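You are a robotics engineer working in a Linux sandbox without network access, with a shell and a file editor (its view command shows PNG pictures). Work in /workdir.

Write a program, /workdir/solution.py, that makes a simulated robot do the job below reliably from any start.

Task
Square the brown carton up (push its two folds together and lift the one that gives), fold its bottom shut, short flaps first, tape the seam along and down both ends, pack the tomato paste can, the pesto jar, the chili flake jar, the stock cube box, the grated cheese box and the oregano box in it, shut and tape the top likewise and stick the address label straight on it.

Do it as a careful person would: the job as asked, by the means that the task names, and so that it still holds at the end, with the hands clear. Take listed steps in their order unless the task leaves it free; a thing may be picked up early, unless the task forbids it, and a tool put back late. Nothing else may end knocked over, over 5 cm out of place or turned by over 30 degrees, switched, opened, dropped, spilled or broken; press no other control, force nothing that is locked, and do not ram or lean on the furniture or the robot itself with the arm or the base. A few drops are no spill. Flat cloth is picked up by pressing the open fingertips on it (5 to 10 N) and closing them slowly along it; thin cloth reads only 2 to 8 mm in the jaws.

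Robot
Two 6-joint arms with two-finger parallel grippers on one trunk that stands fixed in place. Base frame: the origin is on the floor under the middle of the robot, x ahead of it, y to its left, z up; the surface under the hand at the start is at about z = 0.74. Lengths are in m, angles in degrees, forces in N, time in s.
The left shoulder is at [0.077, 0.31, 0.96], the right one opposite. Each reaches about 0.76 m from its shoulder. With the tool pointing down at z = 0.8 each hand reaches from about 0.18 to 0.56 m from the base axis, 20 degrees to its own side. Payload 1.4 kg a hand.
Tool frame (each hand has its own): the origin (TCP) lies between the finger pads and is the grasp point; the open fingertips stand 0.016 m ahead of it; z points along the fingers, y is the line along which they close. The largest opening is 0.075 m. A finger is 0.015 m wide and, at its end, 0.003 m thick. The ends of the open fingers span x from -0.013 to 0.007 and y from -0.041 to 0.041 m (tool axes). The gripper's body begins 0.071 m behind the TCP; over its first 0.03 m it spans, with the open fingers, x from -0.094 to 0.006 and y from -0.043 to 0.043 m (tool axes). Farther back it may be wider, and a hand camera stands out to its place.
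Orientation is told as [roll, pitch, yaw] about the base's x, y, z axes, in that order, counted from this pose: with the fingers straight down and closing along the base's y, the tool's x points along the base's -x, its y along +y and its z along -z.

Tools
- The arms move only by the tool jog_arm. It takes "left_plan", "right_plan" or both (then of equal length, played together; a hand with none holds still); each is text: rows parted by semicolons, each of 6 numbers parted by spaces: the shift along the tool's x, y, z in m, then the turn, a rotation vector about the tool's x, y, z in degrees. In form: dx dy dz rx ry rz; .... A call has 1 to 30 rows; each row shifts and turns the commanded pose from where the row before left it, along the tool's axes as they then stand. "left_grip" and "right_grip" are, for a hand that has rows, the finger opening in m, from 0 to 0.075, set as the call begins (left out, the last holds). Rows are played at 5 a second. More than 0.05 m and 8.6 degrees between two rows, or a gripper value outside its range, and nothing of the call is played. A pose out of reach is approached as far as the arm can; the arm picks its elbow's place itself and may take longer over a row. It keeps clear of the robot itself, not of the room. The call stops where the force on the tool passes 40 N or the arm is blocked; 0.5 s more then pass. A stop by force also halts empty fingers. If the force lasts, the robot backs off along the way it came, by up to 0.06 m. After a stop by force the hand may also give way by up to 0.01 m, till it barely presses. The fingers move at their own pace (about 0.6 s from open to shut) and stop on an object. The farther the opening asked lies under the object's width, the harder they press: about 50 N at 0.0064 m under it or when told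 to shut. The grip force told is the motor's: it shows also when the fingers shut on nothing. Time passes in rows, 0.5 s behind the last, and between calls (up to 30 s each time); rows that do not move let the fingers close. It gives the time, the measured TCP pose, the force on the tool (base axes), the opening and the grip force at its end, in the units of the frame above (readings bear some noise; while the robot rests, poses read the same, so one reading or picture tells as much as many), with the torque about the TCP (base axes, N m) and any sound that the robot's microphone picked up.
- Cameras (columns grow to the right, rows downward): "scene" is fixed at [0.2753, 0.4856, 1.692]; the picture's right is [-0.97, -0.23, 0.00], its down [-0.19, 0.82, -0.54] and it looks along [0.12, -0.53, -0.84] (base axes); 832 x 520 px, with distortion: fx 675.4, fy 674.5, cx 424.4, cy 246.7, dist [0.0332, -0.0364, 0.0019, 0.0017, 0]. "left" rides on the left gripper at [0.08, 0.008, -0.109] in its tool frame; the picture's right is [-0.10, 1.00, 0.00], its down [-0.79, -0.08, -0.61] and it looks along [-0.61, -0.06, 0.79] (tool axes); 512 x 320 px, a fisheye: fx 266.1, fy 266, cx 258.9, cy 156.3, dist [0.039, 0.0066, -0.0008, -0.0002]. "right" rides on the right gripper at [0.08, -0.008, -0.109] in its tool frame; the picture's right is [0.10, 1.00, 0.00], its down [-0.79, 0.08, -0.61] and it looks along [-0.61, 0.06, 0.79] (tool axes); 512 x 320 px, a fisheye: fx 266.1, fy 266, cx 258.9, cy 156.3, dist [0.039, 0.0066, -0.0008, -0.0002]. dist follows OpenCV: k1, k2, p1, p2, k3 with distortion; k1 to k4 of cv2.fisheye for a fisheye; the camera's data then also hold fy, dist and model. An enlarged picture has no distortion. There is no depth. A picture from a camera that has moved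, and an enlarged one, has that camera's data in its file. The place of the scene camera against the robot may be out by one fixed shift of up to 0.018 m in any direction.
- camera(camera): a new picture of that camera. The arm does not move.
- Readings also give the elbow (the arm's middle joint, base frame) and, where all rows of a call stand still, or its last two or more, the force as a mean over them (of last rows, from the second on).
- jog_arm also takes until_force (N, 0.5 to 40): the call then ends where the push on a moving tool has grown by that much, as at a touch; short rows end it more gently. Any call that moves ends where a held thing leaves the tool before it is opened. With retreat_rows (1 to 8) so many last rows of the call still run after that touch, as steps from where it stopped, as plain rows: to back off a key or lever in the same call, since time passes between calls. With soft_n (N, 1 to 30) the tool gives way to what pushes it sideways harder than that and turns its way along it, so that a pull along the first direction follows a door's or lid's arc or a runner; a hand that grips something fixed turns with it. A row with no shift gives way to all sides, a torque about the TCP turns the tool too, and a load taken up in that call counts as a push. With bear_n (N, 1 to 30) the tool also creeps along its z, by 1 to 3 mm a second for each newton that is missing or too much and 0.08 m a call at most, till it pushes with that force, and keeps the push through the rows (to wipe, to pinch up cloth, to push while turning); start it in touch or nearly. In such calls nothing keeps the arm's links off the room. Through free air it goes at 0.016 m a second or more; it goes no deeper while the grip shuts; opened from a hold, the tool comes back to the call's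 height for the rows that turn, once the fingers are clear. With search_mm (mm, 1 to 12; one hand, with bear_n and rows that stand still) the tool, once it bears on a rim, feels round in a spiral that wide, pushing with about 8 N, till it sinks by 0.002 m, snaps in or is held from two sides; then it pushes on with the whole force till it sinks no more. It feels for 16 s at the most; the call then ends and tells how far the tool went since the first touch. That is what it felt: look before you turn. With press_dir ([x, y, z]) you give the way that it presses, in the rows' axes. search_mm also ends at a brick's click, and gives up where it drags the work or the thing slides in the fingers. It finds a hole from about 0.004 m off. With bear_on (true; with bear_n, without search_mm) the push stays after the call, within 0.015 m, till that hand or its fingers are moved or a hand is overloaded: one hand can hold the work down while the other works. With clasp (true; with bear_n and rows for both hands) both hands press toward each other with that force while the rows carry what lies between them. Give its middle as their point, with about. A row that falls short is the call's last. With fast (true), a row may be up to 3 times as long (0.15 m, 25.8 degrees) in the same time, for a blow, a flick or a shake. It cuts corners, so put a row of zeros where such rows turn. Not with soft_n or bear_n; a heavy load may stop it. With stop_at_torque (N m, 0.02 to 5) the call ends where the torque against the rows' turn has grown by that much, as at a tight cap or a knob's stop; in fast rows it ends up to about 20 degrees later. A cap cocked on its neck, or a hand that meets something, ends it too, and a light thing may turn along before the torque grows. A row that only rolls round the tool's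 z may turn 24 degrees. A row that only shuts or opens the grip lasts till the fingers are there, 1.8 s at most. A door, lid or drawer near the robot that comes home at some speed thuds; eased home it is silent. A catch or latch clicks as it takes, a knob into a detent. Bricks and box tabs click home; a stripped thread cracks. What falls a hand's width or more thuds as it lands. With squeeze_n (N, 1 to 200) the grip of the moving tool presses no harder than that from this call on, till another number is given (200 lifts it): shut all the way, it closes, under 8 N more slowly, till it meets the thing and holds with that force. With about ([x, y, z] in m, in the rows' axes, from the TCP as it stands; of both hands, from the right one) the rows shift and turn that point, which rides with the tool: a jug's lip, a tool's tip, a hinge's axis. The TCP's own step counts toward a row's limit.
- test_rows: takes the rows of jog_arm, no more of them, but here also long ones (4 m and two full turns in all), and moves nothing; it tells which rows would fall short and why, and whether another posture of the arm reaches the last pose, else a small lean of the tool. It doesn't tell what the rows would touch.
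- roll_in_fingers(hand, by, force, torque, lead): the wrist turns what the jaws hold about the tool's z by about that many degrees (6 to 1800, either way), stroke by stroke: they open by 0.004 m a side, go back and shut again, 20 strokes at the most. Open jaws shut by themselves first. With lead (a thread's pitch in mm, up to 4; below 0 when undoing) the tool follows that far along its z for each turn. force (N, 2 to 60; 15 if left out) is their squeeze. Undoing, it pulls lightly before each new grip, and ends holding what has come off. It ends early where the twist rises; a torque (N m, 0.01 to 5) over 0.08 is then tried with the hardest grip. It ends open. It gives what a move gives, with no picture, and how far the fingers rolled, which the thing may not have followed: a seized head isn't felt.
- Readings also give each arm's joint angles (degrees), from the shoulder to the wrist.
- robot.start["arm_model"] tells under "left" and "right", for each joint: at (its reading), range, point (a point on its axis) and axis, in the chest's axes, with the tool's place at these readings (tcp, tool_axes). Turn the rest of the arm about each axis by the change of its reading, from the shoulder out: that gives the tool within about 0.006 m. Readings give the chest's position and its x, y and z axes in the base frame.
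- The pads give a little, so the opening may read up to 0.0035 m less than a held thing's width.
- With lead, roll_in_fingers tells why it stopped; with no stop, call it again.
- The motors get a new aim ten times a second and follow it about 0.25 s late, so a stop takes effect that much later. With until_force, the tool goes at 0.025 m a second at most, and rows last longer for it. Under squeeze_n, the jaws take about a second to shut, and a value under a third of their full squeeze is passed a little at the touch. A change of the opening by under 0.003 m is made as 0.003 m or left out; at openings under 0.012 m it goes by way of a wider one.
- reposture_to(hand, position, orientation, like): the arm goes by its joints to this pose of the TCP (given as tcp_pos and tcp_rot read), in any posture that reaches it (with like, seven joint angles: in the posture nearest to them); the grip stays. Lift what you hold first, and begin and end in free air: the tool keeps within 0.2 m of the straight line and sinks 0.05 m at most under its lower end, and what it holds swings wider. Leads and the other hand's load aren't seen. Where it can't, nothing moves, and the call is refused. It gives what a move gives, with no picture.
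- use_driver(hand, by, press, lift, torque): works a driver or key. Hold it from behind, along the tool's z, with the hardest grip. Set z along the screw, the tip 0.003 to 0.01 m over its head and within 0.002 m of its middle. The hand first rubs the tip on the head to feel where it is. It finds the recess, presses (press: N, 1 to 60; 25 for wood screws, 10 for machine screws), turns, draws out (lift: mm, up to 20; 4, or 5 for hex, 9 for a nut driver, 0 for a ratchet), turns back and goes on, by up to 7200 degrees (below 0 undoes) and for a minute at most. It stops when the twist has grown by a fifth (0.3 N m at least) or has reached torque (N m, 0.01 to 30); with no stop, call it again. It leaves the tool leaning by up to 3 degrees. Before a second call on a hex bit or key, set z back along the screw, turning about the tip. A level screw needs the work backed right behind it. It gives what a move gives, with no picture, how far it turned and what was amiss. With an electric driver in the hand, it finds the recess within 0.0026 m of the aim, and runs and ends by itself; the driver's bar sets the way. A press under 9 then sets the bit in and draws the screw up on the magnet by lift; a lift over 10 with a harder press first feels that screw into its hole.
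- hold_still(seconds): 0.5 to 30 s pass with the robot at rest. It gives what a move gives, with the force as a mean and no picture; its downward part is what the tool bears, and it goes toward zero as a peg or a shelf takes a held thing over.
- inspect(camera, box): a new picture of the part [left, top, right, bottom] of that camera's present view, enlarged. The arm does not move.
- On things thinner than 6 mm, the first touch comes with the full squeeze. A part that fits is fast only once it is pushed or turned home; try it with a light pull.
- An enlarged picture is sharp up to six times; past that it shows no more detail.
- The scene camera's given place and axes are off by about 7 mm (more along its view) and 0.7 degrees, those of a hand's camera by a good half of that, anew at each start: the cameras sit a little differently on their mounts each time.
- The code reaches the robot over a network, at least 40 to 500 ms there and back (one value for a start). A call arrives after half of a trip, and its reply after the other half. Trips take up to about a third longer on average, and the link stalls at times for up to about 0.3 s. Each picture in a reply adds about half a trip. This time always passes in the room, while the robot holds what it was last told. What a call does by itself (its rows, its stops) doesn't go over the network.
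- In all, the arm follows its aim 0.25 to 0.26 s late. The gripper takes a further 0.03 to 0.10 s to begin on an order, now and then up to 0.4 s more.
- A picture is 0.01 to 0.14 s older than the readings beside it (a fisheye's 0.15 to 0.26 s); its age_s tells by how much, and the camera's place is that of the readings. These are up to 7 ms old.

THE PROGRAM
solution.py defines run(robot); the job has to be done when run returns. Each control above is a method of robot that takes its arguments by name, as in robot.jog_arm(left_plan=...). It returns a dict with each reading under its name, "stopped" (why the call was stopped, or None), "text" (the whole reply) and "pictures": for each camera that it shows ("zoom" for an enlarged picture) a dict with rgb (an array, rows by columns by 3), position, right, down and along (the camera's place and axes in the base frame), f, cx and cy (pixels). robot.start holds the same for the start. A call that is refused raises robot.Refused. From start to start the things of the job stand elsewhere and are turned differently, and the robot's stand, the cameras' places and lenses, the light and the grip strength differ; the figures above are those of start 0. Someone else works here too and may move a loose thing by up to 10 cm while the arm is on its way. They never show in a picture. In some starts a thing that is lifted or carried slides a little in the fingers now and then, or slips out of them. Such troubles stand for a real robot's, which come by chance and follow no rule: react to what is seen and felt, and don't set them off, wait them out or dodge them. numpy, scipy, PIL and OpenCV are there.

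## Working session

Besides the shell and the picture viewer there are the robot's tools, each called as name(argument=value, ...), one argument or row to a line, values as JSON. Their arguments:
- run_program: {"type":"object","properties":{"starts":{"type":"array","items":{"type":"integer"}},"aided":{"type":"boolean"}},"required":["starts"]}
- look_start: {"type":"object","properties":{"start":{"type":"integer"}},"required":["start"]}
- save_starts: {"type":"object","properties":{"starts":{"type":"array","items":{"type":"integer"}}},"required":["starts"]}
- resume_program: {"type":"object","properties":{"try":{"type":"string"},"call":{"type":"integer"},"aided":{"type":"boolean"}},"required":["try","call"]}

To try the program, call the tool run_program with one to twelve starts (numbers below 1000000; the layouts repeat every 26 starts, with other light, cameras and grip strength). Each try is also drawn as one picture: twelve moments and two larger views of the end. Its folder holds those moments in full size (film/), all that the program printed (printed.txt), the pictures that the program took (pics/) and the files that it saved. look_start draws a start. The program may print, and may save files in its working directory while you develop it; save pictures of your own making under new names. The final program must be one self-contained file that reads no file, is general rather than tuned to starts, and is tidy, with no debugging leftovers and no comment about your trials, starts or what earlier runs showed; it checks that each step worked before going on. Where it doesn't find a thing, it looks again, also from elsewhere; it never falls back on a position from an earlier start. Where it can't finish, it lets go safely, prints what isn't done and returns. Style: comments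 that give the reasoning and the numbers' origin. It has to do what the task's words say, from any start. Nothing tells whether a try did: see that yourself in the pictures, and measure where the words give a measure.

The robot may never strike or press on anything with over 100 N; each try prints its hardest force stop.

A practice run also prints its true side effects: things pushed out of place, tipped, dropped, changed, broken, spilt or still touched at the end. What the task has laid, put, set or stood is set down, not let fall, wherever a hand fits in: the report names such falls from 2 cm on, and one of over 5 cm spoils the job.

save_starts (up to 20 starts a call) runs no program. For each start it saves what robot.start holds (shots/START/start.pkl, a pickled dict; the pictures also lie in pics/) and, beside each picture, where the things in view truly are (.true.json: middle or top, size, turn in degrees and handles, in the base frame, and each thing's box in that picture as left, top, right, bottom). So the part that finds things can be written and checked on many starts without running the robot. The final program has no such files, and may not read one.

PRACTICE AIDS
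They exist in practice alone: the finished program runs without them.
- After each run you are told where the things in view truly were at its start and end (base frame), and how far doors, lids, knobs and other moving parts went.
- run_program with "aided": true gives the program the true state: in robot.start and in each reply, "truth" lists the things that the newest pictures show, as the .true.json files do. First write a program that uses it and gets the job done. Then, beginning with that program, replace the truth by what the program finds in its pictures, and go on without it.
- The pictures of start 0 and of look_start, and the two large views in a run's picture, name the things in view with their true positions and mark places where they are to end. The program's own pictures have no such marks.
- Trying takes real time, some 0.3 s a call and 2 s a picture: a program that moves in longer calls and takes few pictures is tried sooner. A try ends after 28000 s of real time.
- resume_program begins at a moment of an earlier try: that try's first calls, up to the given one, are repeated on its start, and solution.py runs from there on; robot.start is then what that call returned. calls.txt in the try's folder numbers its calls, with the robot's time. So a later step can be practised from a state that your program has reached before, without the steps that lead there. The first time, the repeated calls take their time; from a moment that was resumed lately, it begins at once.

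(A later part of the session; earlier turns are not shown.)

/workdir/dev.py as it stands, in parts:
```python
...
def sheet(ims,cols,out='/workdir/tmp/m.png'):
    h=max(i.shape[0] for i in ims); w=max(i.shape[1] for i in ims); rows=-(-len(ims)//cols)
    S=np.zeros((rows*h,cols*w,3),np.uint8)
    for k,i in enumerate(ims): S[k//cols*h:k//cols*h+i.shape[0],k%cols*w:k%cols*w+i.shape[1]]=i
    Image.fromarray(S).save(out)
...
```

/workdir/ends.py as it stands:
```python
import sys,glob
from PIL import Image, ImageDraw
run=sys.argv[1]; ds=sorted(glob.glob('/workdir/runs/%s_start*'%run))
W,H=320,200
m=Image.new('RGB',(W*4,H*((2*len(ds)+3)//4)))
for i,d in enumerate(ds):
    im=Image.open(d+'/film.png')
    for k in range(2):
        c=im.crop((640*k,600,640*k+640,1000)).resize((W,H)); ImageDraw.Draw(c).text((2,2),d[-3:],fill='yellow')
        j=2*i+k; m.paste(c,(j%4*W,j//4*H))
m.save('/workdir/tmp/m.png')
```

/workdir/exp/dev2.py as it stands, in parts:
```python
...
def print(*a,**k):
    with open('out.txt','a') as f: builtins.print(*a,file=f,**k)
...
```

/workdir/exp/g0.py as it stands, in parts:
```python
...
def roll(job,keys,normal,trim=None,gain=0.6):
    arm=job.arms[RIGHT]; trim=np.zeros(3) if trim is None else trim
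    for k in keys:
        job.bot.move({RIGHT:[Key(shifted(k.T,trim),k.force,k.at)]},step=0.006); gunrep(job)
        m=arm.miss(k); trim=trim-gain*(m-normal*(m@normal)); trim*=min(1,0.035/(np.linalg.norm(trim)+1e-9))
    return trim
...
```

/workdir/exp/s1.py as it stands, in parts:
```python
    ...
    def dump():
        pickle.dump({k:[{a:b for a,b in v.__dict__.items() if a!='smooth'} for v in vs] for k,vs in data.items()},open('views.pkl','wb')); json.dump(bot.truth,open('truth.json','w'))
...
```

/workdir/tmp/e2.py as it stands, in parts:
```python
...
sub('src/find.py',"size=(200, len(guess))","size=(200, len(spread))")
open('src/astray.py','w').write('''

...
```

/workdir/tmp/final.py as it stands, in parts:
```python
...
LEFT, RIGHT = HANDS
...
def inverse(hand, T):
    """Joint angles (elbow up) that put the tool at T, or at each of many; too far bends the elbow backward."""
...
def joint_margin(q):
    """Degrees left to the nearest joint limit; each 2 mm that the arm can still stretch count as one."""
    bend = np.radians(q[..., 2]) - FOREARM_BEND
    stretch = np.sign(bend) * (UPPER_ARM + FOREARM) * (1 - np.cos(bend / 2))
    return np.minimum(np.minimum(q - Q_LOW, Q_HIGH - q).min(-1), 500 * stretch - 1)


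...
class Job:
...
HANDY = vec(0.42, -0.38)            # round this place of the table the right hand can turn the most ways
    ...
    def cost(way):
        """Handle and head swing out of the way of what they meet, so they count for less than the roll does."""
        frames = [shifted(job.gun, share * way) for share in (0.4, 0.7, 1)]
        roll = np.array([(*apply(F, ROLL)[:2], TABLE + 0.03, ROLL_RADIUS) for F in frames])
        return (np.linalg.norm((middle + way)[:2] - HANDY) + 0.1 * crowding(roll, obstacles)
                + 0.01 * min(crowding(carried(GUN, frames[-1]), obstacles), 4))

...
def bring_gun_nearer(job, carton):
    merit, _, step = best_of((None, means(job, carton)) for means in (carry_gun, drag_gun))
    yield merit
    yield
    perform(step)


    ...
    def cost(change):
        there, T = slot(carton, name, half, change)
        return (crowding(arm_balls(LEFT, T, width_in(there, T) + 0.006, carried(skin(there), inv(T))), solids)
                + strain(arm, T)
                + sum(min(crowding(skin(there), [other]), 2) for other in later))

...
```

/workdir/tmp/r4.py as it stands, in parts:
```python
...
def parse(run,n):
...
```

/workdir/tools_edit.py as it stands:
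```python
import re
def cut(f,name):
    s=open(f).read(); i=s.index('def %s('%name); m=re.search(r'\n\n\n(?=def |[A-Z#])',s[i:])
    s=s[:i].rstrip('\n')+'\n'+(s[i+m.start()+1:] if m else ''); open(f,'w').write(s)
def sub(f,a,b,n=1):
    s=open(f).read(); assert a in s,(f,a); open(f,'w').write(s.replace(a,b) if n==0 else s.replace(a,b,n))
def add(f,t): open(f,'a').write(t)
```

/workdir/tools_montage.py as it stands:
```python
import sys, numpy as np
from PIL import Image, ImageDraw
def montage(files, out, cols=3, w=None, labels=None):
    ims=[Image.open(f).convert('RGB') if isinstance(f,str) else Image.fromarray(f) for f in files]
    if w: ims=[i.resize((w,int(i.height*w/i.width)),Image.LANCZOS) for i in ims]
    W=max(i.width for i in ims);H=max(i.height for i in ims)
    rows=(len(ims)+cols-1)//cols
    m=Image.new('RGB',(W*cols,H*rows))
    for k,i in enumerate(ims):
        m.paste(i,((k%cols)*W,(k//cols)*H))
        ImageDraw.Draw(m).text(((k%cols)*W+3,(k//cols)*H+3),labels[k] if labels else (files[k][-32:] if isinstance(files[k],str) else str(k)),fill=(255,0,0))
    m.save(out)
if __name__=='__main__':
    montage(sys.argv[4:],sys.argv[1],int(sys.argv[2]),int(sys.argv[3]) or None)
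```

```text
truly, at the end (base frame, m): brown carton middle [0.622, -0.07, 0.792], turned -74.0 degrees; address label middle [0.499, -0.097, 0.845], turned 17.0 degrees; red tape gun middle [0.398, -0.469, 0.778], turned 86.0 degrees; packing board middle [0.398, -0.466, 0.744], turned -94.0 degrees; goods board middle [0.461, 0.322, 0.744], turned -89.0 degrees; label feeder middle [0.579, -0.366, 0.777], turned -80.0 degrees; brown carton right top flap middle [0.562, -0.166, 0.839], turned to 89.8 degrees (shut 90.0, open 0.0); brown carton back top flap middle [0.496, -0.101, 0.843], turned to 90.1 degrees (shut 90.0, open 0.0); brown carton back wall middle [0.454, -0.113, 0.792], turned to 88.1 degrees (shut 90.0, open 0.0); brown carton right wall middle [0.573, -0.208, 0.792], turned to 91.9 degrees (shut 90.0, open 0.0)
truly, parts that move: brown carton left bottom flap turns from 90 (shut) to 0 (open) degrees: 0 at the start, -0.8 to 146.5 on the way, 89.7 at the end; brown carton front bottom flap turns from 90 (shut) to 0 (open) degrees: 0 at the start, -3.6 to 90.3 on the way, 90 at the end; brown carton left wall turns from 90 (shut) to 0 (open) degrees: 2 at the start, 2 to 135 on the way, 91.9 at the end; brown carton back bottom flap turns from 90 (shut) to 0 (open) degrees: 0 at the start, -3.3 to 90.3 on the way, 90 at the end; brown carton back wall turns from 90 (shut) to 0 (open) degrees: 178 at the start, 45 to 178 on the way, 88.1 at the end; brown carton left top flap turns from 90 (shut) to 0 (open) degrees: 0 at the start, 0 to 106.6 on the way, 89.8 at the end; brown carton right bottom flap turns from 90 (shut) to 0 (open) degrees: -0 at the start, -1.2 to 146.9 on the way, 89.7 at the end; brown carton front top flap turns from 90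 (shut) to 0 (open) degrees: 0 at the start, 0 to 90.3 on the way, 90.1 at the end
All done; the label lies 0 degrees off straight.

start 430: the program ran to its end; ended at 1509 s after 777 calls; force stops 0; side effects: none; picture: runs/150_start430/film.png
truly, at the start (base frame, m): brown carton middle [0.362, -0.038, 0.742], turned -88.0 degrees; tomato paste can middle [0.56, 0.158, 0.78], turned 78.0 degrees; brown carton inside top [0.317, -0.039, 0.828], turned -88.0 degrees; pesto jar middle [0.463, 0.17, 0.782], turned 83.0 degrees; chili flake jar middle [0.365, 0.183, 0.784], turned 88.0 degrees; stock cube box middle [0.573, 0.257, 0.764], turned 82.0 degrees; grated cheese box middle [0.475, 0.27, 0.778], turned 87.0 degrees; oregano box middle [0.378, 0.282, 0.774], turned 81.0 degrees; address label middle [0.529, -0.476, 0.815], turned -64.0 degrees; brown carton front bottom flap middle [0.268, -0.041, 0.742], turned to 0.0 degrees (shut 90.0, open 0.0); brown carton left bottom flap middle [0.271, -0.006, 0.749], turned to 0.0 degrees (shut 90.0, open 0.0); brown carton back bottom flap middle [0.275, -0.211, 0.752], turned to 0.0 degrees (shut 90.0, open 0.0); brown carton left wall middle [0.361, -0.003, 0.749], turned to 2.0 degrees (shut 90.0, open 0.0); brown carton back wall middle [0.369, -0.207, 0.752], turned to 178.0 degrees (shut 90.0, open 0.0); brown carton right bottom flap middle [0.28, -0.246, 0.745], turned to -0.0 degrees (shut 90.0, open 0.0); brown carton right wall middle [0.37, -0.243, 0.745], turned to 2.0 degrees (shut 90.0, open 0.0)
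truly, at the end (base frame, m): brown carton middle [0.605, -0.074, 0.792], turned -77.0 degrees; address label middle [0.478, -0.101, 0.845], turned 13.0 degrees; red tape gun middle [0.341, -0.547, 0.778], turned 80.0 degrees; packing board middle [0.327, -0.553, 0.744], turned -101.0 degrees; label feeder middle [0.553, -0.465, 0.777], turned -64.0 degrees; blue t-shirt middle [0.598, 0.454, 0.784], its own corners (two of the hem, then the upper outer ends) [[0.709, 0.458, 0.743], [0.595, 0.455, 0.741], [0.698, 0.525, 0.741], [0.673, 0.395, 0.741]], the middle of its top edge [0.475, 0.486, 0.743], 12% lying open; goods board middle [0.469, 0.22, 0.744], turned 83.0 degrees; brown carton right top flap middle [0.537, -0.169, 0.839], turned to 89.8 degrees (shut 90.0, open 0.0); brown carton right wall middle [0.546, -0.211, 0.792], turned to 90.4 degrees (shut 90.0, open 0.0); brown carton back top flap middle [0.477, -0.101, 0.843], turned to 90.1 degrees (shut 90.0, open 0.0); brown carton back wall middle [0.435, -0.111, 0.792], turned to 89.6 degrees (shut 90.0, open 0.0)
truly, parts that move: brown carton front bottom flap turns from 90 (shut) to 0 (open) degrees: 0 at the start, 0 to 90.3 on the way, 90 at the end; brown carton left bottom flap turns from 90 (shut) to 0 (open) degrees: 0 at the start, -1.2 to 146.8 on the way, 89.7 at the end; brown carton back bottom flap turns from 90 (shut) to 0 (open) degrees: 0 at the start, 0 to 90.3 on the way, 90 at the end; brown carton left wall turns from 90 (shut) to 0 (open) degrees: 2 at the start, 2 to 98.2 on the way, 90.4 at the end; brown carton back wall turns from 90 (shut) to 0 (open) degrees: 178 at the start, 45 to 178 on the way, 89.6 at the end; brown carton right bottom flap turns from 90 (shut) to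 0 (open) degrees: -0 at the start, -0.4 to 145.6 on the way, 89.7 at the end; brown carton right wall turns from 90 (shut) to 0 (open) degrees: 2 at the start, 2 to 135 on the way, 90.4 at the end; brown carton front top flap turns from 90 (shut) to 0 (open) degrees: 0 at the start, 0 to 90.3 on the way, 90.1 at the end
Looking again: no flat carton in view
Backing off: the tape gun has slipped in the fingers
Backing off: the tomato paste can is no longer where it was
All done; the label lies 0 degrees off straight.

start 432: the program ran to its end; ended at 1361 s after 778 calls; force stops 0; side effects: none; picture: runs/150_start432/film.png
truly, at the start (base frame, m): brown carton middle [0.509, -0.037, 0.742], turned -101.0 degrees; tomato paste can middle [0.38, 0.294, 0.78], turned -92.0 degrees; brown carton inside top [0.465, -0.029, 0.828], turned -101.0 degrees; pesto jar middle [0.477, 0.299, 0.782], turned -87.0 degrees; chili flake jar middle [0.575, 0.304, 0.784], turned -82.0 degrees; stock cube box middle [0.385, 0.194, 0.764], turned -88.0 degrees; grated cheese box middle [0.483, 0.199, 0.778], turned -83.0 degrees; oregano box middle [0.58, 0.204, 0.774], turned -89.0 degrees; address label middle [0.635, -0.377, 0.815], turned -104.0 degrees; brown carton back bottom flap middle [0.385, -0.186, 0.752], turned to 0.0 degrees (shut 90.0, open 0.0); brown carton right bottom flap middle [0.382, -0.221, 0.745], turned to -0.0 degrees (shut 90.0, open 0.0); brown carton front bottom flap middle [0.417, -0.019, 0.742], turned to 0.0 degrees (shut 90.0, open 0.0); brown carton left bottom flap middle [0.428, 0.014, 0.749], turned to 0.0 degrees (shut 90.0, open 0.0); brown carton back wall middle [0.477, -0.204, 0.752], turned to 178.0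 degrees (shut 90.0, open 0.0); brown carton left wall middle [0.516, -0.002, 0.749], turned to 2.0 degrees (shut 90.0, open 0.0); brown carton back top flap middle [0.57, -0.221, 0.752], turned to 0.0 degrees (shut 90.0, open 0.0)
truly, at the end (base frame, m): brown carton middle [0.61, -0.06, 0.792], turned -73.0 degrees; address label middle [0.488, -0.096, 0.845], turned 18.0 degrees; red tape gun middle [0.454, -0.527, 0.778], turned 104.0 degrees; packing board middle [0.451, -0.522, 0.744], turned -77.0 degrees; goods board middle [0.48, 0.249, 0.744], turned -87.0 degrees; brown carton right top flap middle [0.55, -0.164, 0.839], turned to 89.8 degrees (shut 90.0, open 0.0); brown carton back top flap middle [0.487, -0.104, 0.843], turned to 90.1 degrees (shut 90.0, open 0.0); brown carton back wall middle [0.446, -0.117, 0.792], turned to 92.2 degrees (shut 90.0, open 0.0); brown carton right wall middle [0.564, -0.205, 0.792], turned to 87.8 degrees (shut 90.0, open 0.0)
truly, parts that move: brown carton back bottom flap turns from 90 (shut) to 0 (open) degrees: 0 at the start, 0 to 90.3 on the way, 90 at the end; brown carton right bottom flap turns from 90 (shut) to 0 (open) degrees: -0 at the start, -1 to 145.8 on the way, 89.7 at the end; brown carton front bottom flap turns from 90 (shut) to 0 (open) degrees: 0 at the start, 0 to 90.3 on the way, 90 at the end; brown carton left bottom flap turns from 90 (shut) to 0 (open) degrees: 0 at the start, -0.9 to 148.2 on the way, 89.7 at the end; brown carton back wall turns from 90 (shut) to 0 (open) degrees: 178 at the start, 45 to 178 on the way, 92.2 at the end; brown carton left wall turns from 90 (shut) to 0 (open) degrees: 2 at the start, 2 to 135 on the way, 87.8 at the end; brown carton back top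 flap turns from 90 (shut) to 0 (open) degrees: 0 at the start, 0 to 90.3 on the way, 90.1 at the end; brown carton right wall turns from 90 (shut) to 0 (open) degrees: 2 at the start, 2 to 135 on the way, 87.8 at the end
Backing off: right hand out of reach, approached as far as the arm can
All done; the label lies 0 degrees off straight.

start 434: the program ran to its end; ended at 1301 s after 684 calls; force stops 0; side effects: none; picture: runs/150_start434/film.png
truly, at the start (base frame, m): brown carton middle [0.463, 0.039, 0.742], turned -79.0 degrees; tomato paste can middle [0.367, 0.36, 0.78], turned -95.0 degrees; brown carton inside top [0.419, 0.031, 0.828], turned -79.0 degrees; pesto jar middle [0.465, 0.36, 0.782], turned -90.0 degrees; chili flake jar middle [0.563, 0.36, 0.784], turned -85.0 degrees; stock cube box middle [0.367, 0.26, 0.764], turned -91.0 degrees; grated cheese box middle [0.465, 0.26, 0.778], turned -86.0 degrees; oregano box middle [0.563, 0.26, 0.774], turned -92.0 degrees; address label middle [0.596, -0.344, 0.815], turned -62.0 degrees; brown carton front bottom flap middle [0.371, 0.022, 0.742], turned to 0.0 degrees (shut 90.0, open 0.0); brown carton left bottom flap middle [0.368, 0.057, 0.749], turned to 0.0 degrees (shut 90.0, open 0.0); goods board middle [0.465, 0.31, 0.744], turned -90.0 degrees; brown carton back bottom flap middle [0.402, -0.145, 0.752], turned to 0.0 degrees (shut 90.0, open 0.0); brown carton right bottom flap middle [0.413, -0.179, 0.745], turned to -0.0 degrees (shut 90.0, open 0.0); brown carton left wall middle [0.457, 0.073, 0.749], turned to 2.0 degrees (shut 90.0, open 0.0); brown carton back wall middle [0.495, -0.128, 0.752], turned to 178.0 degrees (shut 90.0, open 0.0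)
truly, at the end (base frame, m): brown carton middle [0.623, -0.039, 0.792], turned -72.0 degrees; address label middle [0.5, -0.074, 0.846], turned 18.0 degrees; red tape gun middle [0.386, -0.469, 0.778], turned 91.0 degrees; packing board middle [0.383, -0.467, 0.744], turned -89.0 degrees; goods board middle [0.465, 0.31, 0.744], turned -90.0 degrees; label feeder middle [0.619, -0.332, 0.777], turned -62.0 degrees; brown carton right top flap middle [0.566, -0.138, 0.839], turned to 89.8 degrees (shut 90.0, open 0.0)
truly, parts that move: brown carton front bottom flap turns from 90 (shut) to 0 (open) degrees: 0 at the start, -0.9 to 90.3 on the way, 90 at the end; brown carton left bottom flap turns from 90 (shut) to 0 (open) degrees: 0 at the start, 0 to 146.4 on the way, 89.7 at the end; brown carton back bottom flap turns from 90 (shut) to 0 (open) degrees: 0 at the start, -1.1 to 90.3 on the way, 90 at the end; brown carton right bottom flap turns from 90 (shut) to 0 (open) degrees: -0 at the start, -1.1 to 146.8 on the way, 89.7 at the end; brown carton left wall turns from 90 (shut) to 0 (open) degrees: 2 at the start, 2 to 135 on the way, 91.6 at the end; brown carton back wall turns from 90 (shut) to 0 (open) degrees: 178 at the start, 45 to 178 on the way, 88.4 at the end; brown carton left top flap turns from 90 (shut) to 0 (open) degrees: 0 at the start, 0 to 106.6 on the way, 89.8 at the end; brown carton front top flap turns from 90 (shut) to 0 (open) degrees: 0 at the start, 0 to 90.3 on the way, 90.1 at the end
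All done; the label lies 0 degrees off straight.

start 436: the program ran to its end; ended at 2157 s after 1080 calls; force stops 0; side effects: none; picture: runs/150_start436/film.png
truly, at the start (base frame, m): brown carton middle [0.438, -0.092, 0.742], turned -64.0 degrees; tomato paste can middle [0.361, 0.218, 0.78], turned -93.0 degrees; brown carton inside top [0.398, -0.112, 0.828], turned -64.0 degrees; pesto jar middle [0.459, 0.221, 0.782], turned -88.0 degrees; chili flake jar middle [0.557, 0.224, 0.784], turned -83.0 degrees; stock cube box middle [0.364, 0.118, 0.764], turned -89.0 degrees; grated cheese box middle [0.462, 0.121, 0.778], turned -84.0 degrees; oregano box middle [0.56, 0.124, 0.774], turned -90.0 degrees; address label middle [0.604, -0.494, 0.815], turned -112.0 degrees; brown carton left bottom flap middle [0.342, -0.1, 0.749], turned to 0.0 degrees (shut 90.0, open 0.0); brown carton front bottom flap middle [0.354, -0.133, 0.742], turned to 0.0 degrees (shut 90.0, open 0.0); brown carton left wall middle [0.423, -0.061, 0.749], turned to 2.0 degrees (shut 90.0, open 0.0); brown carton back bottom flap middle [0.428, -0.286, 0.752], turned to 0.0 degrees (shut 90.0, open 0.0); brown carton left top flap middle [0.504, -0.022, 0.749], turned to 0.0 degrees (shut 90.0, open 0.0); brown carton back wall middle [0.512, -0.245, 0.752], turned to 178.0 degrees (shut 90.0, open 0.0); brown carton front top flap middle [0.523, -0.052, 0.742], turned to 0.0 degrees (shut 90.0, open 0.0)
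truly, at the end (base frame, m): brown carton middle [0.618, -0.071, 0.792], turned -77.0 degrees; address label middle [0.495, -0.095, 0.846], turned 12.0 degrees; red tape gun middle [0.353, -0.629, 0.778], turned 94.0 degrees; packing board middle [0.351, -0.629, 0.744], turned -87.0 degrees; goods board middle [0.461, 0.171, 0.744], turned -88.0 degrees; brown carton right top flap middle [0.552, -0.164, 0.839], turned to 89.9 degrees (shut 90.0, open 0.0); blue t-shirt middle [0.648, 0.404, 0.784], its own corners (two of the hem, then the upper outer ends) [[0.759, 0.408, 0.743], [0.645, 0.405, 0.741], [0.748, 0.475, 0.741], [0.723, 0.345, 0.741]], the middle of its top edge [0.525, 0.436, 0.743], 12% lying open; brown carton right wall middle [0.56, -0.206, 0.792], turned to 91.6 degrees (shut 90.0, open 0.0); brown carton back top flap middle [0.49, -0.094, 0.843], turned to 89.8 degrees (shut 90.0, open 0.0); brown carton back wall middle [0.448, -0.104, 0.792], turned to 88.4 degrees (shut 90.0, open 0.0); label feeder middle [0.628, -0.504, 0.777], turned -112.0 degrees
truly, parts that move: brown carton left bottom flap turns from 90 (shut) to 0 (open) degrees: 0 at the start, -0.8 to 147.1 on the way, 89.7 at the end; brown carton front bottom flap turns from 90 (shut) to 0 (open) degrees: 0 at the start, -1.6 to 90.3 on the way, 90 at the end; brown carton left wall turns from 90 (shut) to 0 (open) degrees: 2 at the start, 2 to 135 on the way, 91.6 at the end; brown carton back bottom flap turns from 90 (shut) to 0 (open) degrees: 0 at the start, -1.7 to 90.3 on the way, 90 at the end; brown carton left top flap turns from 90 (shut) to 0 (open) degrees: 0 at the start, -0.5 to 106.6 on the way, 89.9 at the end; brown carton back wall turns from 90 (shut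) to 0 (open) degrees: 178 at the start, 45 to 178 on the way, 88.4 at the end; brown carton front top flap turns from 90 (shut) to 0 (open) degrees: 0 at the start, 0 to 90.3 on the way, 90.2 at the end; brown carton right bottom flap turns from 90 (shut) to 0 (open) degrees: -0 at the start, -0 to 146.5 on the way, 89.8 at the end
Backing off: the oregano box is no longer where it was
Backing off: the left hand is held up at [0.51 0.01 0.79]
Backing off: left hand out of reach, approached as far as the arm can
Backing off: stopped in row 5 (right hand): the held thing left the tool; the commanded pose is now the measured one
All done; the label lies 0 degrees off straight.

start 438: the program ran to its end; ended at 1381 s after 748 calls; force stops 0; side effects: none; picture: runs/150_start438/film.png
truly, at the start (base frame, m): brown carton middle [0.527, 0.022, 0.742], turned -102.0 degrees; tomato paste can middle [0.45, 0.368, 0.78], turned -95.0 degrees; brown carton inside top [0.483, 0.031, 0.828], turned -102.0 degrees; pesto jar middle [0.548, 0.369, 0.782], turned -90.0 degrees; chili flake jar middle [0.646, 0.37, 0.784], turned -85.0 degrees; stock cube box middle [0.451, 0.268, 0.764], turned -91.0 degrees; grated cheese box middle [0.549, 0.269, 0.778], turned -86.0 degrees; oregano box middle [0.647, 0.27, 0.774], turned -92.0 degrees; address label middle [0.624, -0.357, 0.815], turned -74.0 degrees; brown carton back bottom flap middle [0.399, -0.124, 0.752], turned to 0.0 degrees (shut 90.0, open 0.0); brown carton right bottom flap middle [0.395, -0.159, 0.745], turned to -0.0 degrees (shut 90.0, open 0.0); brown carton front bottom flap middle [0.435, 0.042, 0.742], turned to 0.0 degrees (shut 90.0, open 0.0); brown carton left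 bottom flap middle [0.447, 0.075, 0.749], turned to 0.0 degrees (shut 90.0, open 0.0); brown carton back wall middle [0.491, -0.144, 0.752], turned to 178.0 degrees (shut 90.0, open 0.0); brown carton left wall middle [0.535, 0.056, 0.749], turned to 2.0 degrees (shut 90.0, open 0.0); brown carton back top flap middle [0.582, -0.164, 0.752], turned to 0.0 degrees (shut 90.0, open 0.0)
truly, at the end (base frame, m): brown carton middle [0.621, -0.06, 0.792], turned -72.0 degrees; address label middle [0.501, -0.097, 0.845], turned 17.0 degrees; red tape gun middle [0.472, -0.468, 0.778], turned 85.0 degrees; packing board middle [0.468, -0.464, 0.744], turned -94.0 degrees; goods board middle [0.548, 0.319, 0.744], turned -90.0 degrees; brown carton right top flap middle [0.562, -0.164, 0.839], turned to 89.8 degrees (shut 90.0, open 0.0); brown carton back top flap middle [0.499, -0.105, 0.843], turned to 90.1 degrees (shut 90.0, open 0.0); brown carton back wall middle [0.458, -0.118, 0.792], turned to 92.2 degrees (shut 90.0, open 0.0); brown carton right wall middle [0.576, -0.205, 0.792], turned to 87.8 degrees (shut 90.0, open 0.0)
truly, parts that move: brown carton back bottom flap turns from 90 (shut) to 0 (open) degrees: 0 at the start, 0 to 90.3 on the way, 90 at the end; brown carton right bottom flap turns from 90 (shut) to 0 (open) degrees: -0 at the start, -0 to 149.3 on the way, 89.7 at the end; brown carton front bottom flap turns from 90 (shut) to 0 (open) degrees: 0 at the start, 0 to 90.3 on the way, 90 at the end; brown carton left bottom flap turns from 90 (shut) to 0 (open) degrees: 0 at the start, -1.3 to 145.4 on the way, 89.7 at the end; brown carton back wall turns from 90 (shut) to 0 (open) degrees: 178 at the start, 45 to 178 on the way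, 92.2 at the end; brown carton left wall turns from 90 (shut) to 0 (open) degrees: 2 at the start, 2 to 135 on the way, 87.8 at the end; brown carton back top flap turns from 90 (shut) to 0 (open) degrees: 0 at the start, 0 to 90.3 on the way, 90.1 at the end; brown carton right wall turns from 90 (shut) to 0 (open) degrees: 2 at the start, 2 to 135 on the way, 87.8 at the end
Backing off: stopped in row 1 (right hand): the held thing left the tool; the commanded pose is now the measured one
All done; the label lies 0 degrees off straight.
```

```bash
cd /workdir && python3 ends.py 150 && python3 -c "
from PIL import Image; print(Image.open('tmp/m.png').size)"
```

```text
(1280, 1200)
```

View /workdir/tmp/m.png

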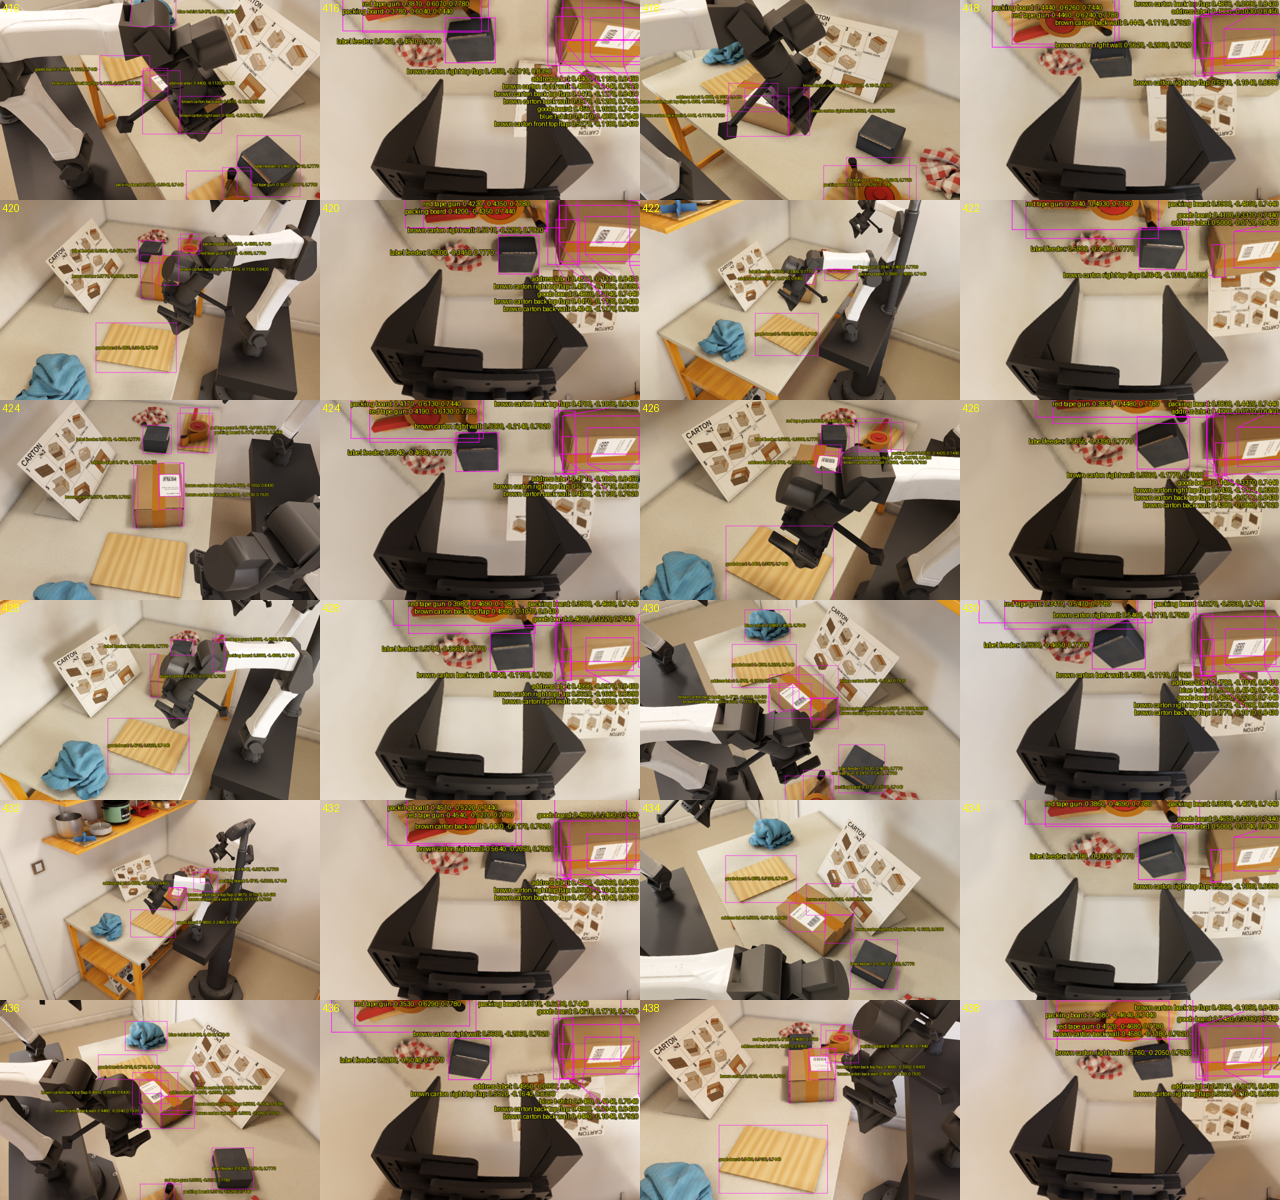

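```bash
cd /workdir && export PYTHONPATH=$PYTHONPATH:/workdir; python3 - <<'P'
from dev import *
fs=[]
for r in ('418','436','438'):
    a=sorted(glob.glob('runs/150_start%s/pics/*_right.png'%r),key=lambda f:int(os.path.basename(f).split('_')[0])); fs+=a[-2:]
    print(r,len(a),[os.path.basename(f) for f in a[-12:]])
sheet([np.array(Image.open(f).convert('RGB')) for f in fs],2)
P
for r in 436 438; do tail -75 runs/150_start$r/calls.txt | awk '{printf "%s ", substr($4,1,3)}'; echo; done
```

```text
418 63 ['827_right.png', '832_right.png', '835_right.png', '837_right.png', '839_right.png', '844_right.png', '846_right.png', '853_right.png', '855_right.png', '893_right.png', '895_right.png', '897_right.png']
436 98 ['1071_right.png', '1074_right.png', '1084_right.png', '1086_right.png', '1088_right.png', '1090_right.png', '1099_right.png', '1102_right.png', '1104_right.png', '1142_right.png', '1144_right.png', '1146_right.png']
438 54 ['701_right.png', '712_right.png', '722_right.png', '727_right.png', '730_right.png', '732_right.png', '758_right.png', '761_right.png', '763_right.png', '801_right.png', '803_right.png', '805_right.png']
jog jog cam jog jog jog jog jog jog jog cam jog cam jog cam jog cam jog cam jog cam jog cam jog cam jog jog cam jog jog cam jog cam jog jog jog jog jog jog jog jog jog jog jog jog jog jog jog jog jog jog jog jog jog jog jog jog jog jog jog jog jog jog jog jog jog jog jog cam cam jog cam jog cam jog 
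cam jog cam jog jog jog jog jog jog jog jog jog jog jog jog rep jog jog jog jog jog jog jog jog jog jog cam cam jog jog cam jog cam jog jog jog jog jog jog jog jog jog jog jog jog jog jog jog jog jog jog jog jog jog jog jog jog jog jog jog jog jog jog jog jog jog jog jog cam cam jog cam jog cam jog 
```

View /workdir/tmp/m.png

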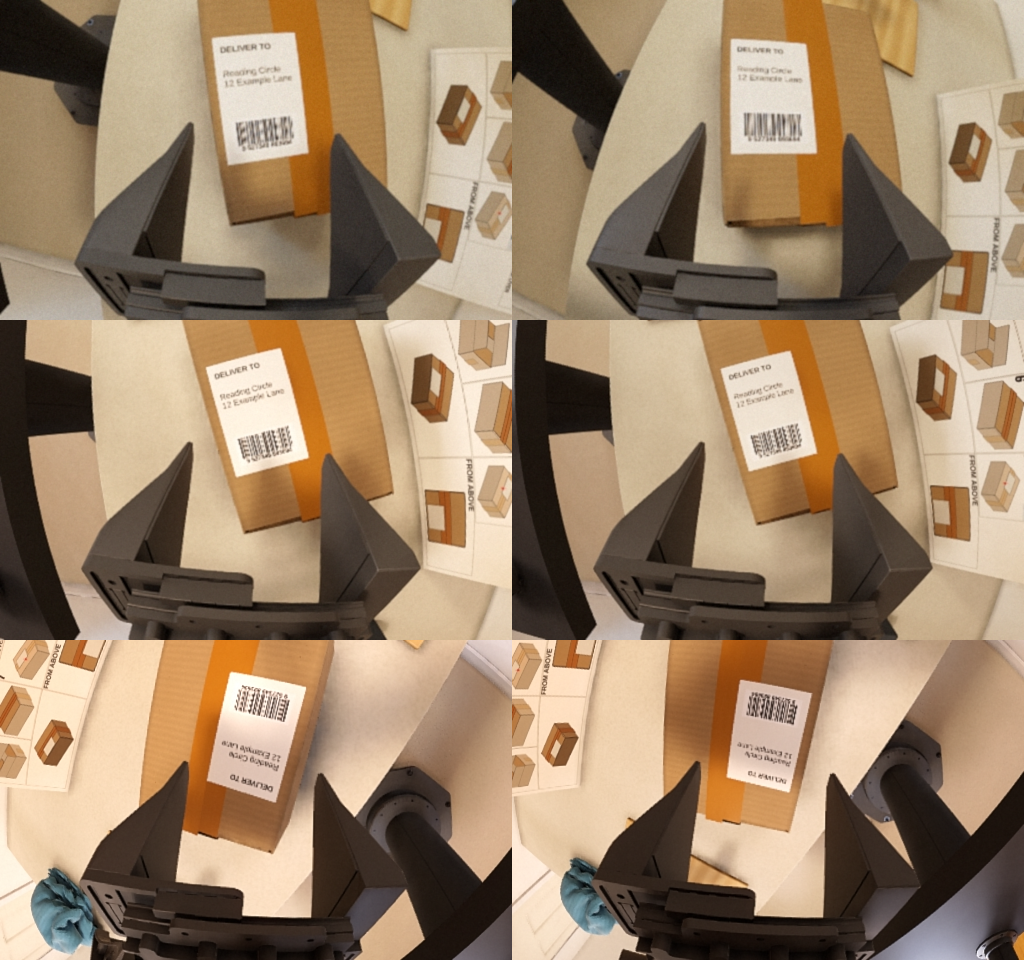

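```bash
cd /workdir && export PYTHONPATH=$PYTHONPATH:/workdir; python3 - <<'P'
from dev import *
fs=['runs/150_start438/pics/%d_right.png'%n for n in (712,722,727,730,732,758)]
a=sorted(glob.glob('runs/150_start436/pics/*_right.png'),key=lambda f:int(os.path.basename(f).split('_')[0])); fs+=a[-21:-3]
ims=[]
for f in fs:
    im=cv2.resize(np.array(Image.open(f).convert('RGB')),(208,130),interpolation=cv2.INTER_AREA); cv2.putText(im,f[14:17]+' '+os.path.basename(f)[:4],(2,125),0,0.45,(255,255,0),1); ims.append(im)
sheet(ims,6)
P
```

```text
(no output)
```

View /workdir/tmp/m.png

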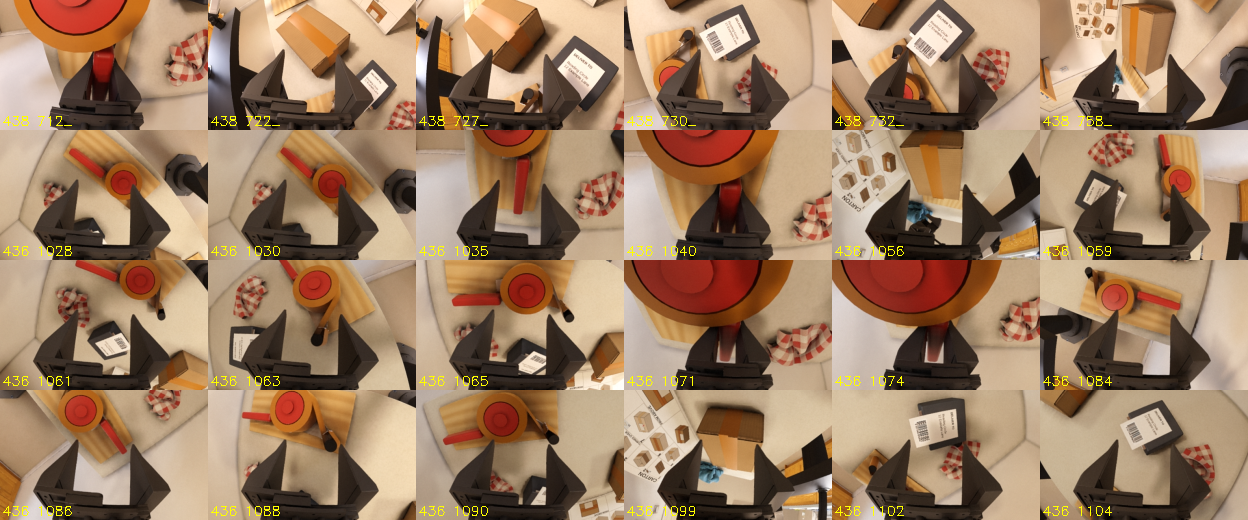

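```bash
cd /workdir && sed -n 1,32p solution.py && grep -n "^HANDY" -A0 solution.py && sed -n '/^def carry_gun/,/^def retrieve_gun/p' solution.py && grep -n -i "start [0-9]\|trial\|earlier run\|debug\|TODO\|trace(" solution.py | head
```

```text
"""Square up a flat carton, tape its bottom, pack six goods, tape its top and stick the address label on.

The arms are soft and their readings some degrees out, so the program first calibrates both against the flat
carton's outline, and aims each move beyond its goal by what the expected forces bend the joints.  Every step is
planned for the carton as it was last seen; if the arms cannot do it there, they slide the carton to where they
can.  After each step the hand cameras check what came of it, and a step that has failed is tried anew.

The parts, in order: geometry and kinematics, cameras, models and their fit to pictures, moving the arms,
finding things, planning, and then the steps themselves; stages() at the end lists them.
Lengths are in m, angles in degrees, forces in N.  A pose is a 4 by 4 matrix.  A solid is a pose with half sizes,
a cylinder if the second of them is 0.  A ball is x, y, z and a radius.
"""
import functools
import itertools
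import math

import cv2
import numpy as np
from scipy.optimize import least_squares, minimize
from scipy.spatial.distance import cdist
from scipy.spatial.transform import Rotation

X, Y, Z = np.eye(3)
DOWN = np.diag([-1.0, 1.0, -1.0])      # tool axes with the fingers straight down
HANDS = ('left', 'right')
LEFT, RIGHT = HANDS
SIDE = {LEFT: 1.0, RIGHT: -1.0}
OTHER = {LEFT: RIGHT, RIGHT: LEFT}
CHANCE = np.random.default_rng(0)     # for all searches by chance, so that a second one goes other ways
ORIENTATIONS = Rotation.random(16000, random_state=0).as_matrix()


2576:HANDY = vec(0.42, -0.38)            # round this place of the table the right hand can turn the most ways
def carry_gun(job, carton):
    """Pick up the gun as it lies, and lay it in its place or on the way there."""
    def oddity(stance):
        tilt, lean, turn, back = stance
        return abs(tilt) / 60 + abs(wrap(lean, 90)) / 45 + turn / 900 + 10 * back

    arm, obstacles = job.arms[RIGHT], TRUNK + job.others('gun board', *GUN_PARTS) + carton.panels
    stances = sorted(itertools.product(range(-45, 61, 15), range(-180, 180, 15), (0, 180), (0, 0.03, 0.055)), key=oddity)
    grips, stations = np.array([handle_grip(*stance) for stance in stances]), way_stations(job, obstacles)
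    best = (np.inf, 0.0, None, None)
    for i in np.nonzero((joint_margin(inverse(RIGHT, job.gun @ grips)) > 2) & ((job.gun @ grips)[:, 2, 2] < -0.35))[0]:
        merit = min(grip_merit(job.gun, grips[i], obstacles, arm), 1) if oddity(stances[i]) < best[0] else 0
        if merit > 0:
            cost, F = way_station(arm, grips[i], stances[i][1], stations, obstacles)
            best = min(best, (oddity(stances[i]) + cost + 4 * (1 - merit), merit, stances[i], F), key=first)
    _, merit, stance, station = best
    yield merit
    yield
    grip = handle_grip(*stance)
    job.travel({RIGHT: shifted(job.gun @ grip, OVER_GUN * off_handle(job.gun, grip))}, {RIGHT: 0.06})
    grip_gun(job, grip)
    job.gun, job.gun_astray = station, station[:2, 3]
    job.bot.move({RIGHT: [eased(arm.goal, GUN_LIFT * Z)]}, step=0.01)
    lay_gun_back(job)


def drag_gun(job, carton):
    """Draw the gun into the open with a fingertip that presses on its roll, behind the hub."""
    arm, obstacles, middle = job.arms[RIGHT], job.others(*GUN_PARTS) + carton.panels, apply(job.gun, ROLL)
    flatness = abs(job.gun[2, 2])
    top = middle + Z / max(flatness / 0.027, math.sqrt(1.001 - flatness ** 2) / ROLL_RADIUS)

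    def cost(way):
        """Handle and head swing out of the way of what they meet, so they count for less than the roll does."""
        frames = [shifted(job.gun, share * way) for share in (0.4, 0.7, 1)]
        roll = np.array([(*apply(F, ROLL)[:2], TABLE + 0.03, ROLL_RADIUS) for F in frames])
        return (np.linalg.norm((middle + way)[:2] - HANDY) + 0.1 * crowding(roll, obstacles)
                + 0.01 * min(crowding(carried(GUN, frames[-1]), obstacles), 4))

    way = min((length * rot(Z, angle) @ X for length in (0.06, 0.11, 0.16) for angle in range(0, 360, 15)), key=cost)
    yield (np.linalg.norm(middle[:2] - HANDY) + 0.03 - cost(way)) / 0.07
    touches = [Touch(top + shift - 0.022 * unit(way), -Z, 4 * unit(way) - 8 * Z,
                     [(pose(top + shift - 0.03 * Z), vec(ROLL_RADIUS, 0, 0.03))]) for shift in np.linspace(0, way, 6)]
    keys, merit = fingertip_keys(arm, touches, obstacles + TRUNK + [TABLE_TOP], slant=(0, 40), firm=Z)
    yield merit
    yield
    job.travel({RIGHT: eased(keys[0], 0.04 * Z).T}, {RIGHT: 0.0})
    job.gun_astray = (middle + way)[:2]
    job.bot.move({RIGHT: [eased(keys[0], -0.003 * Z), Key(keys[0].T, -8 * Z, keys[0].at)]}, step=0.008)
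    job.bot.steer({RIGHT: keys[1:]}, 0.6, step=0.008)
    job.bot.move({RIGHT: [eased(keys[-1]), eased(keys[-1], 0.05 * Z)]})
    job.things.update(gun_solids(shifted(job.gun, way)))


def bring_gun_nearer(job, carton):
    merit, _, step = best_of((None, means(job, carton)) for means in (carry_gun, drag_gun))
    yield merit
    yield
    perform(step)


def retrieve_gun(job):
3107:    bot, todo = job.bot, [name for name in GOODS if name not in job.packed]
3109:    yield min(job.arms[LEFT].margin(shifted(slot(carton, name, half_of(name))[1], h * Z)) + 80 * h for name in todo
3112:    name = todo[0]
3341:    todo = stages(job)
3342:    while todo and accomplish(job, *todo[0][1:]):
3343:        del todo[0]
3344:    if todo:
3348:    if todo:
3349:        print('Not done:', ', '.join(name for name, _, _ in todo))
```

```bash
cd /workdir && python3 - <<'P'
from tools_edit import *
f='src/astray.py'
sub(f,'''    """Draw the gun into the open with a fingertip that presses on its roll, behind the hub."""
''','''    """Draw the gun into the open with a fingertip that presses on its roll.

    Far out the fingers stand too slanted for their rubber to hold; so they press 0.022 behind the roll's middle,
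    where they catch on its hub.  The roll's face lies 0.027 from its middle.
    """
''')
sub(f,'''    yield (np.linalg.norm(middle[:2] - HANDY) + 0.03 - cost(way)) / 0.07
''','''    yield (np.linalg.norm(middle[:2] - HANDY) + 0.03 - cost(way)) / 0.07        # a clear gain of 0.04 is ample
''')
sub(f,'''def bring_gun_nearer(job, carton):
''','''def bring_gun_nearer(job, carton):
    """Carry the gun if the hand has room to grip it, and else drag it."""
''')
sub(f,'''    for i in np.nonzero((joint_margin(inverse(RIGHT, job.gun @ grips)) > 2)''','''    # Only grips within reach count, and with the fingers at least 20 degrees down, or the wrist would be in the table.
    for i in np.nonzero((joint_margin(inverse(RIGHT, job.gun @ grips)) > 2)''')
P
./final.sh && cp tmp/final.py solution.py && cp tmp/final.py tmp/final_151.py && md5sum solution.py && python3 - <<'P'
import ast
def bare(f):
    t=ast.parse(open(f).read())
    for n in ast.walk(t):
        if isinstance(n,(ast.FunctionDef,ast.Module,ast.ClassDef)) and ast.get_docstring(n): n.body=n.body[1:]
    return ast.dump(t)
print('same code:',bare('/workdir/tmp/final_150.py')==bare('/workdir/solution.py'))
P
```

```text
unused top: ['run']
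twice: []
unused methods/attrs: []
undefined: []
unused in banded ['total']
unused in add ['total', 'total']
3358 lines; longest 126 ; over 140: 0 over 130: 0 over 120: 51
blank-line faults: []
fac0c7ea3fac590707ff353ff1c59877  solution.py
same code: True
```

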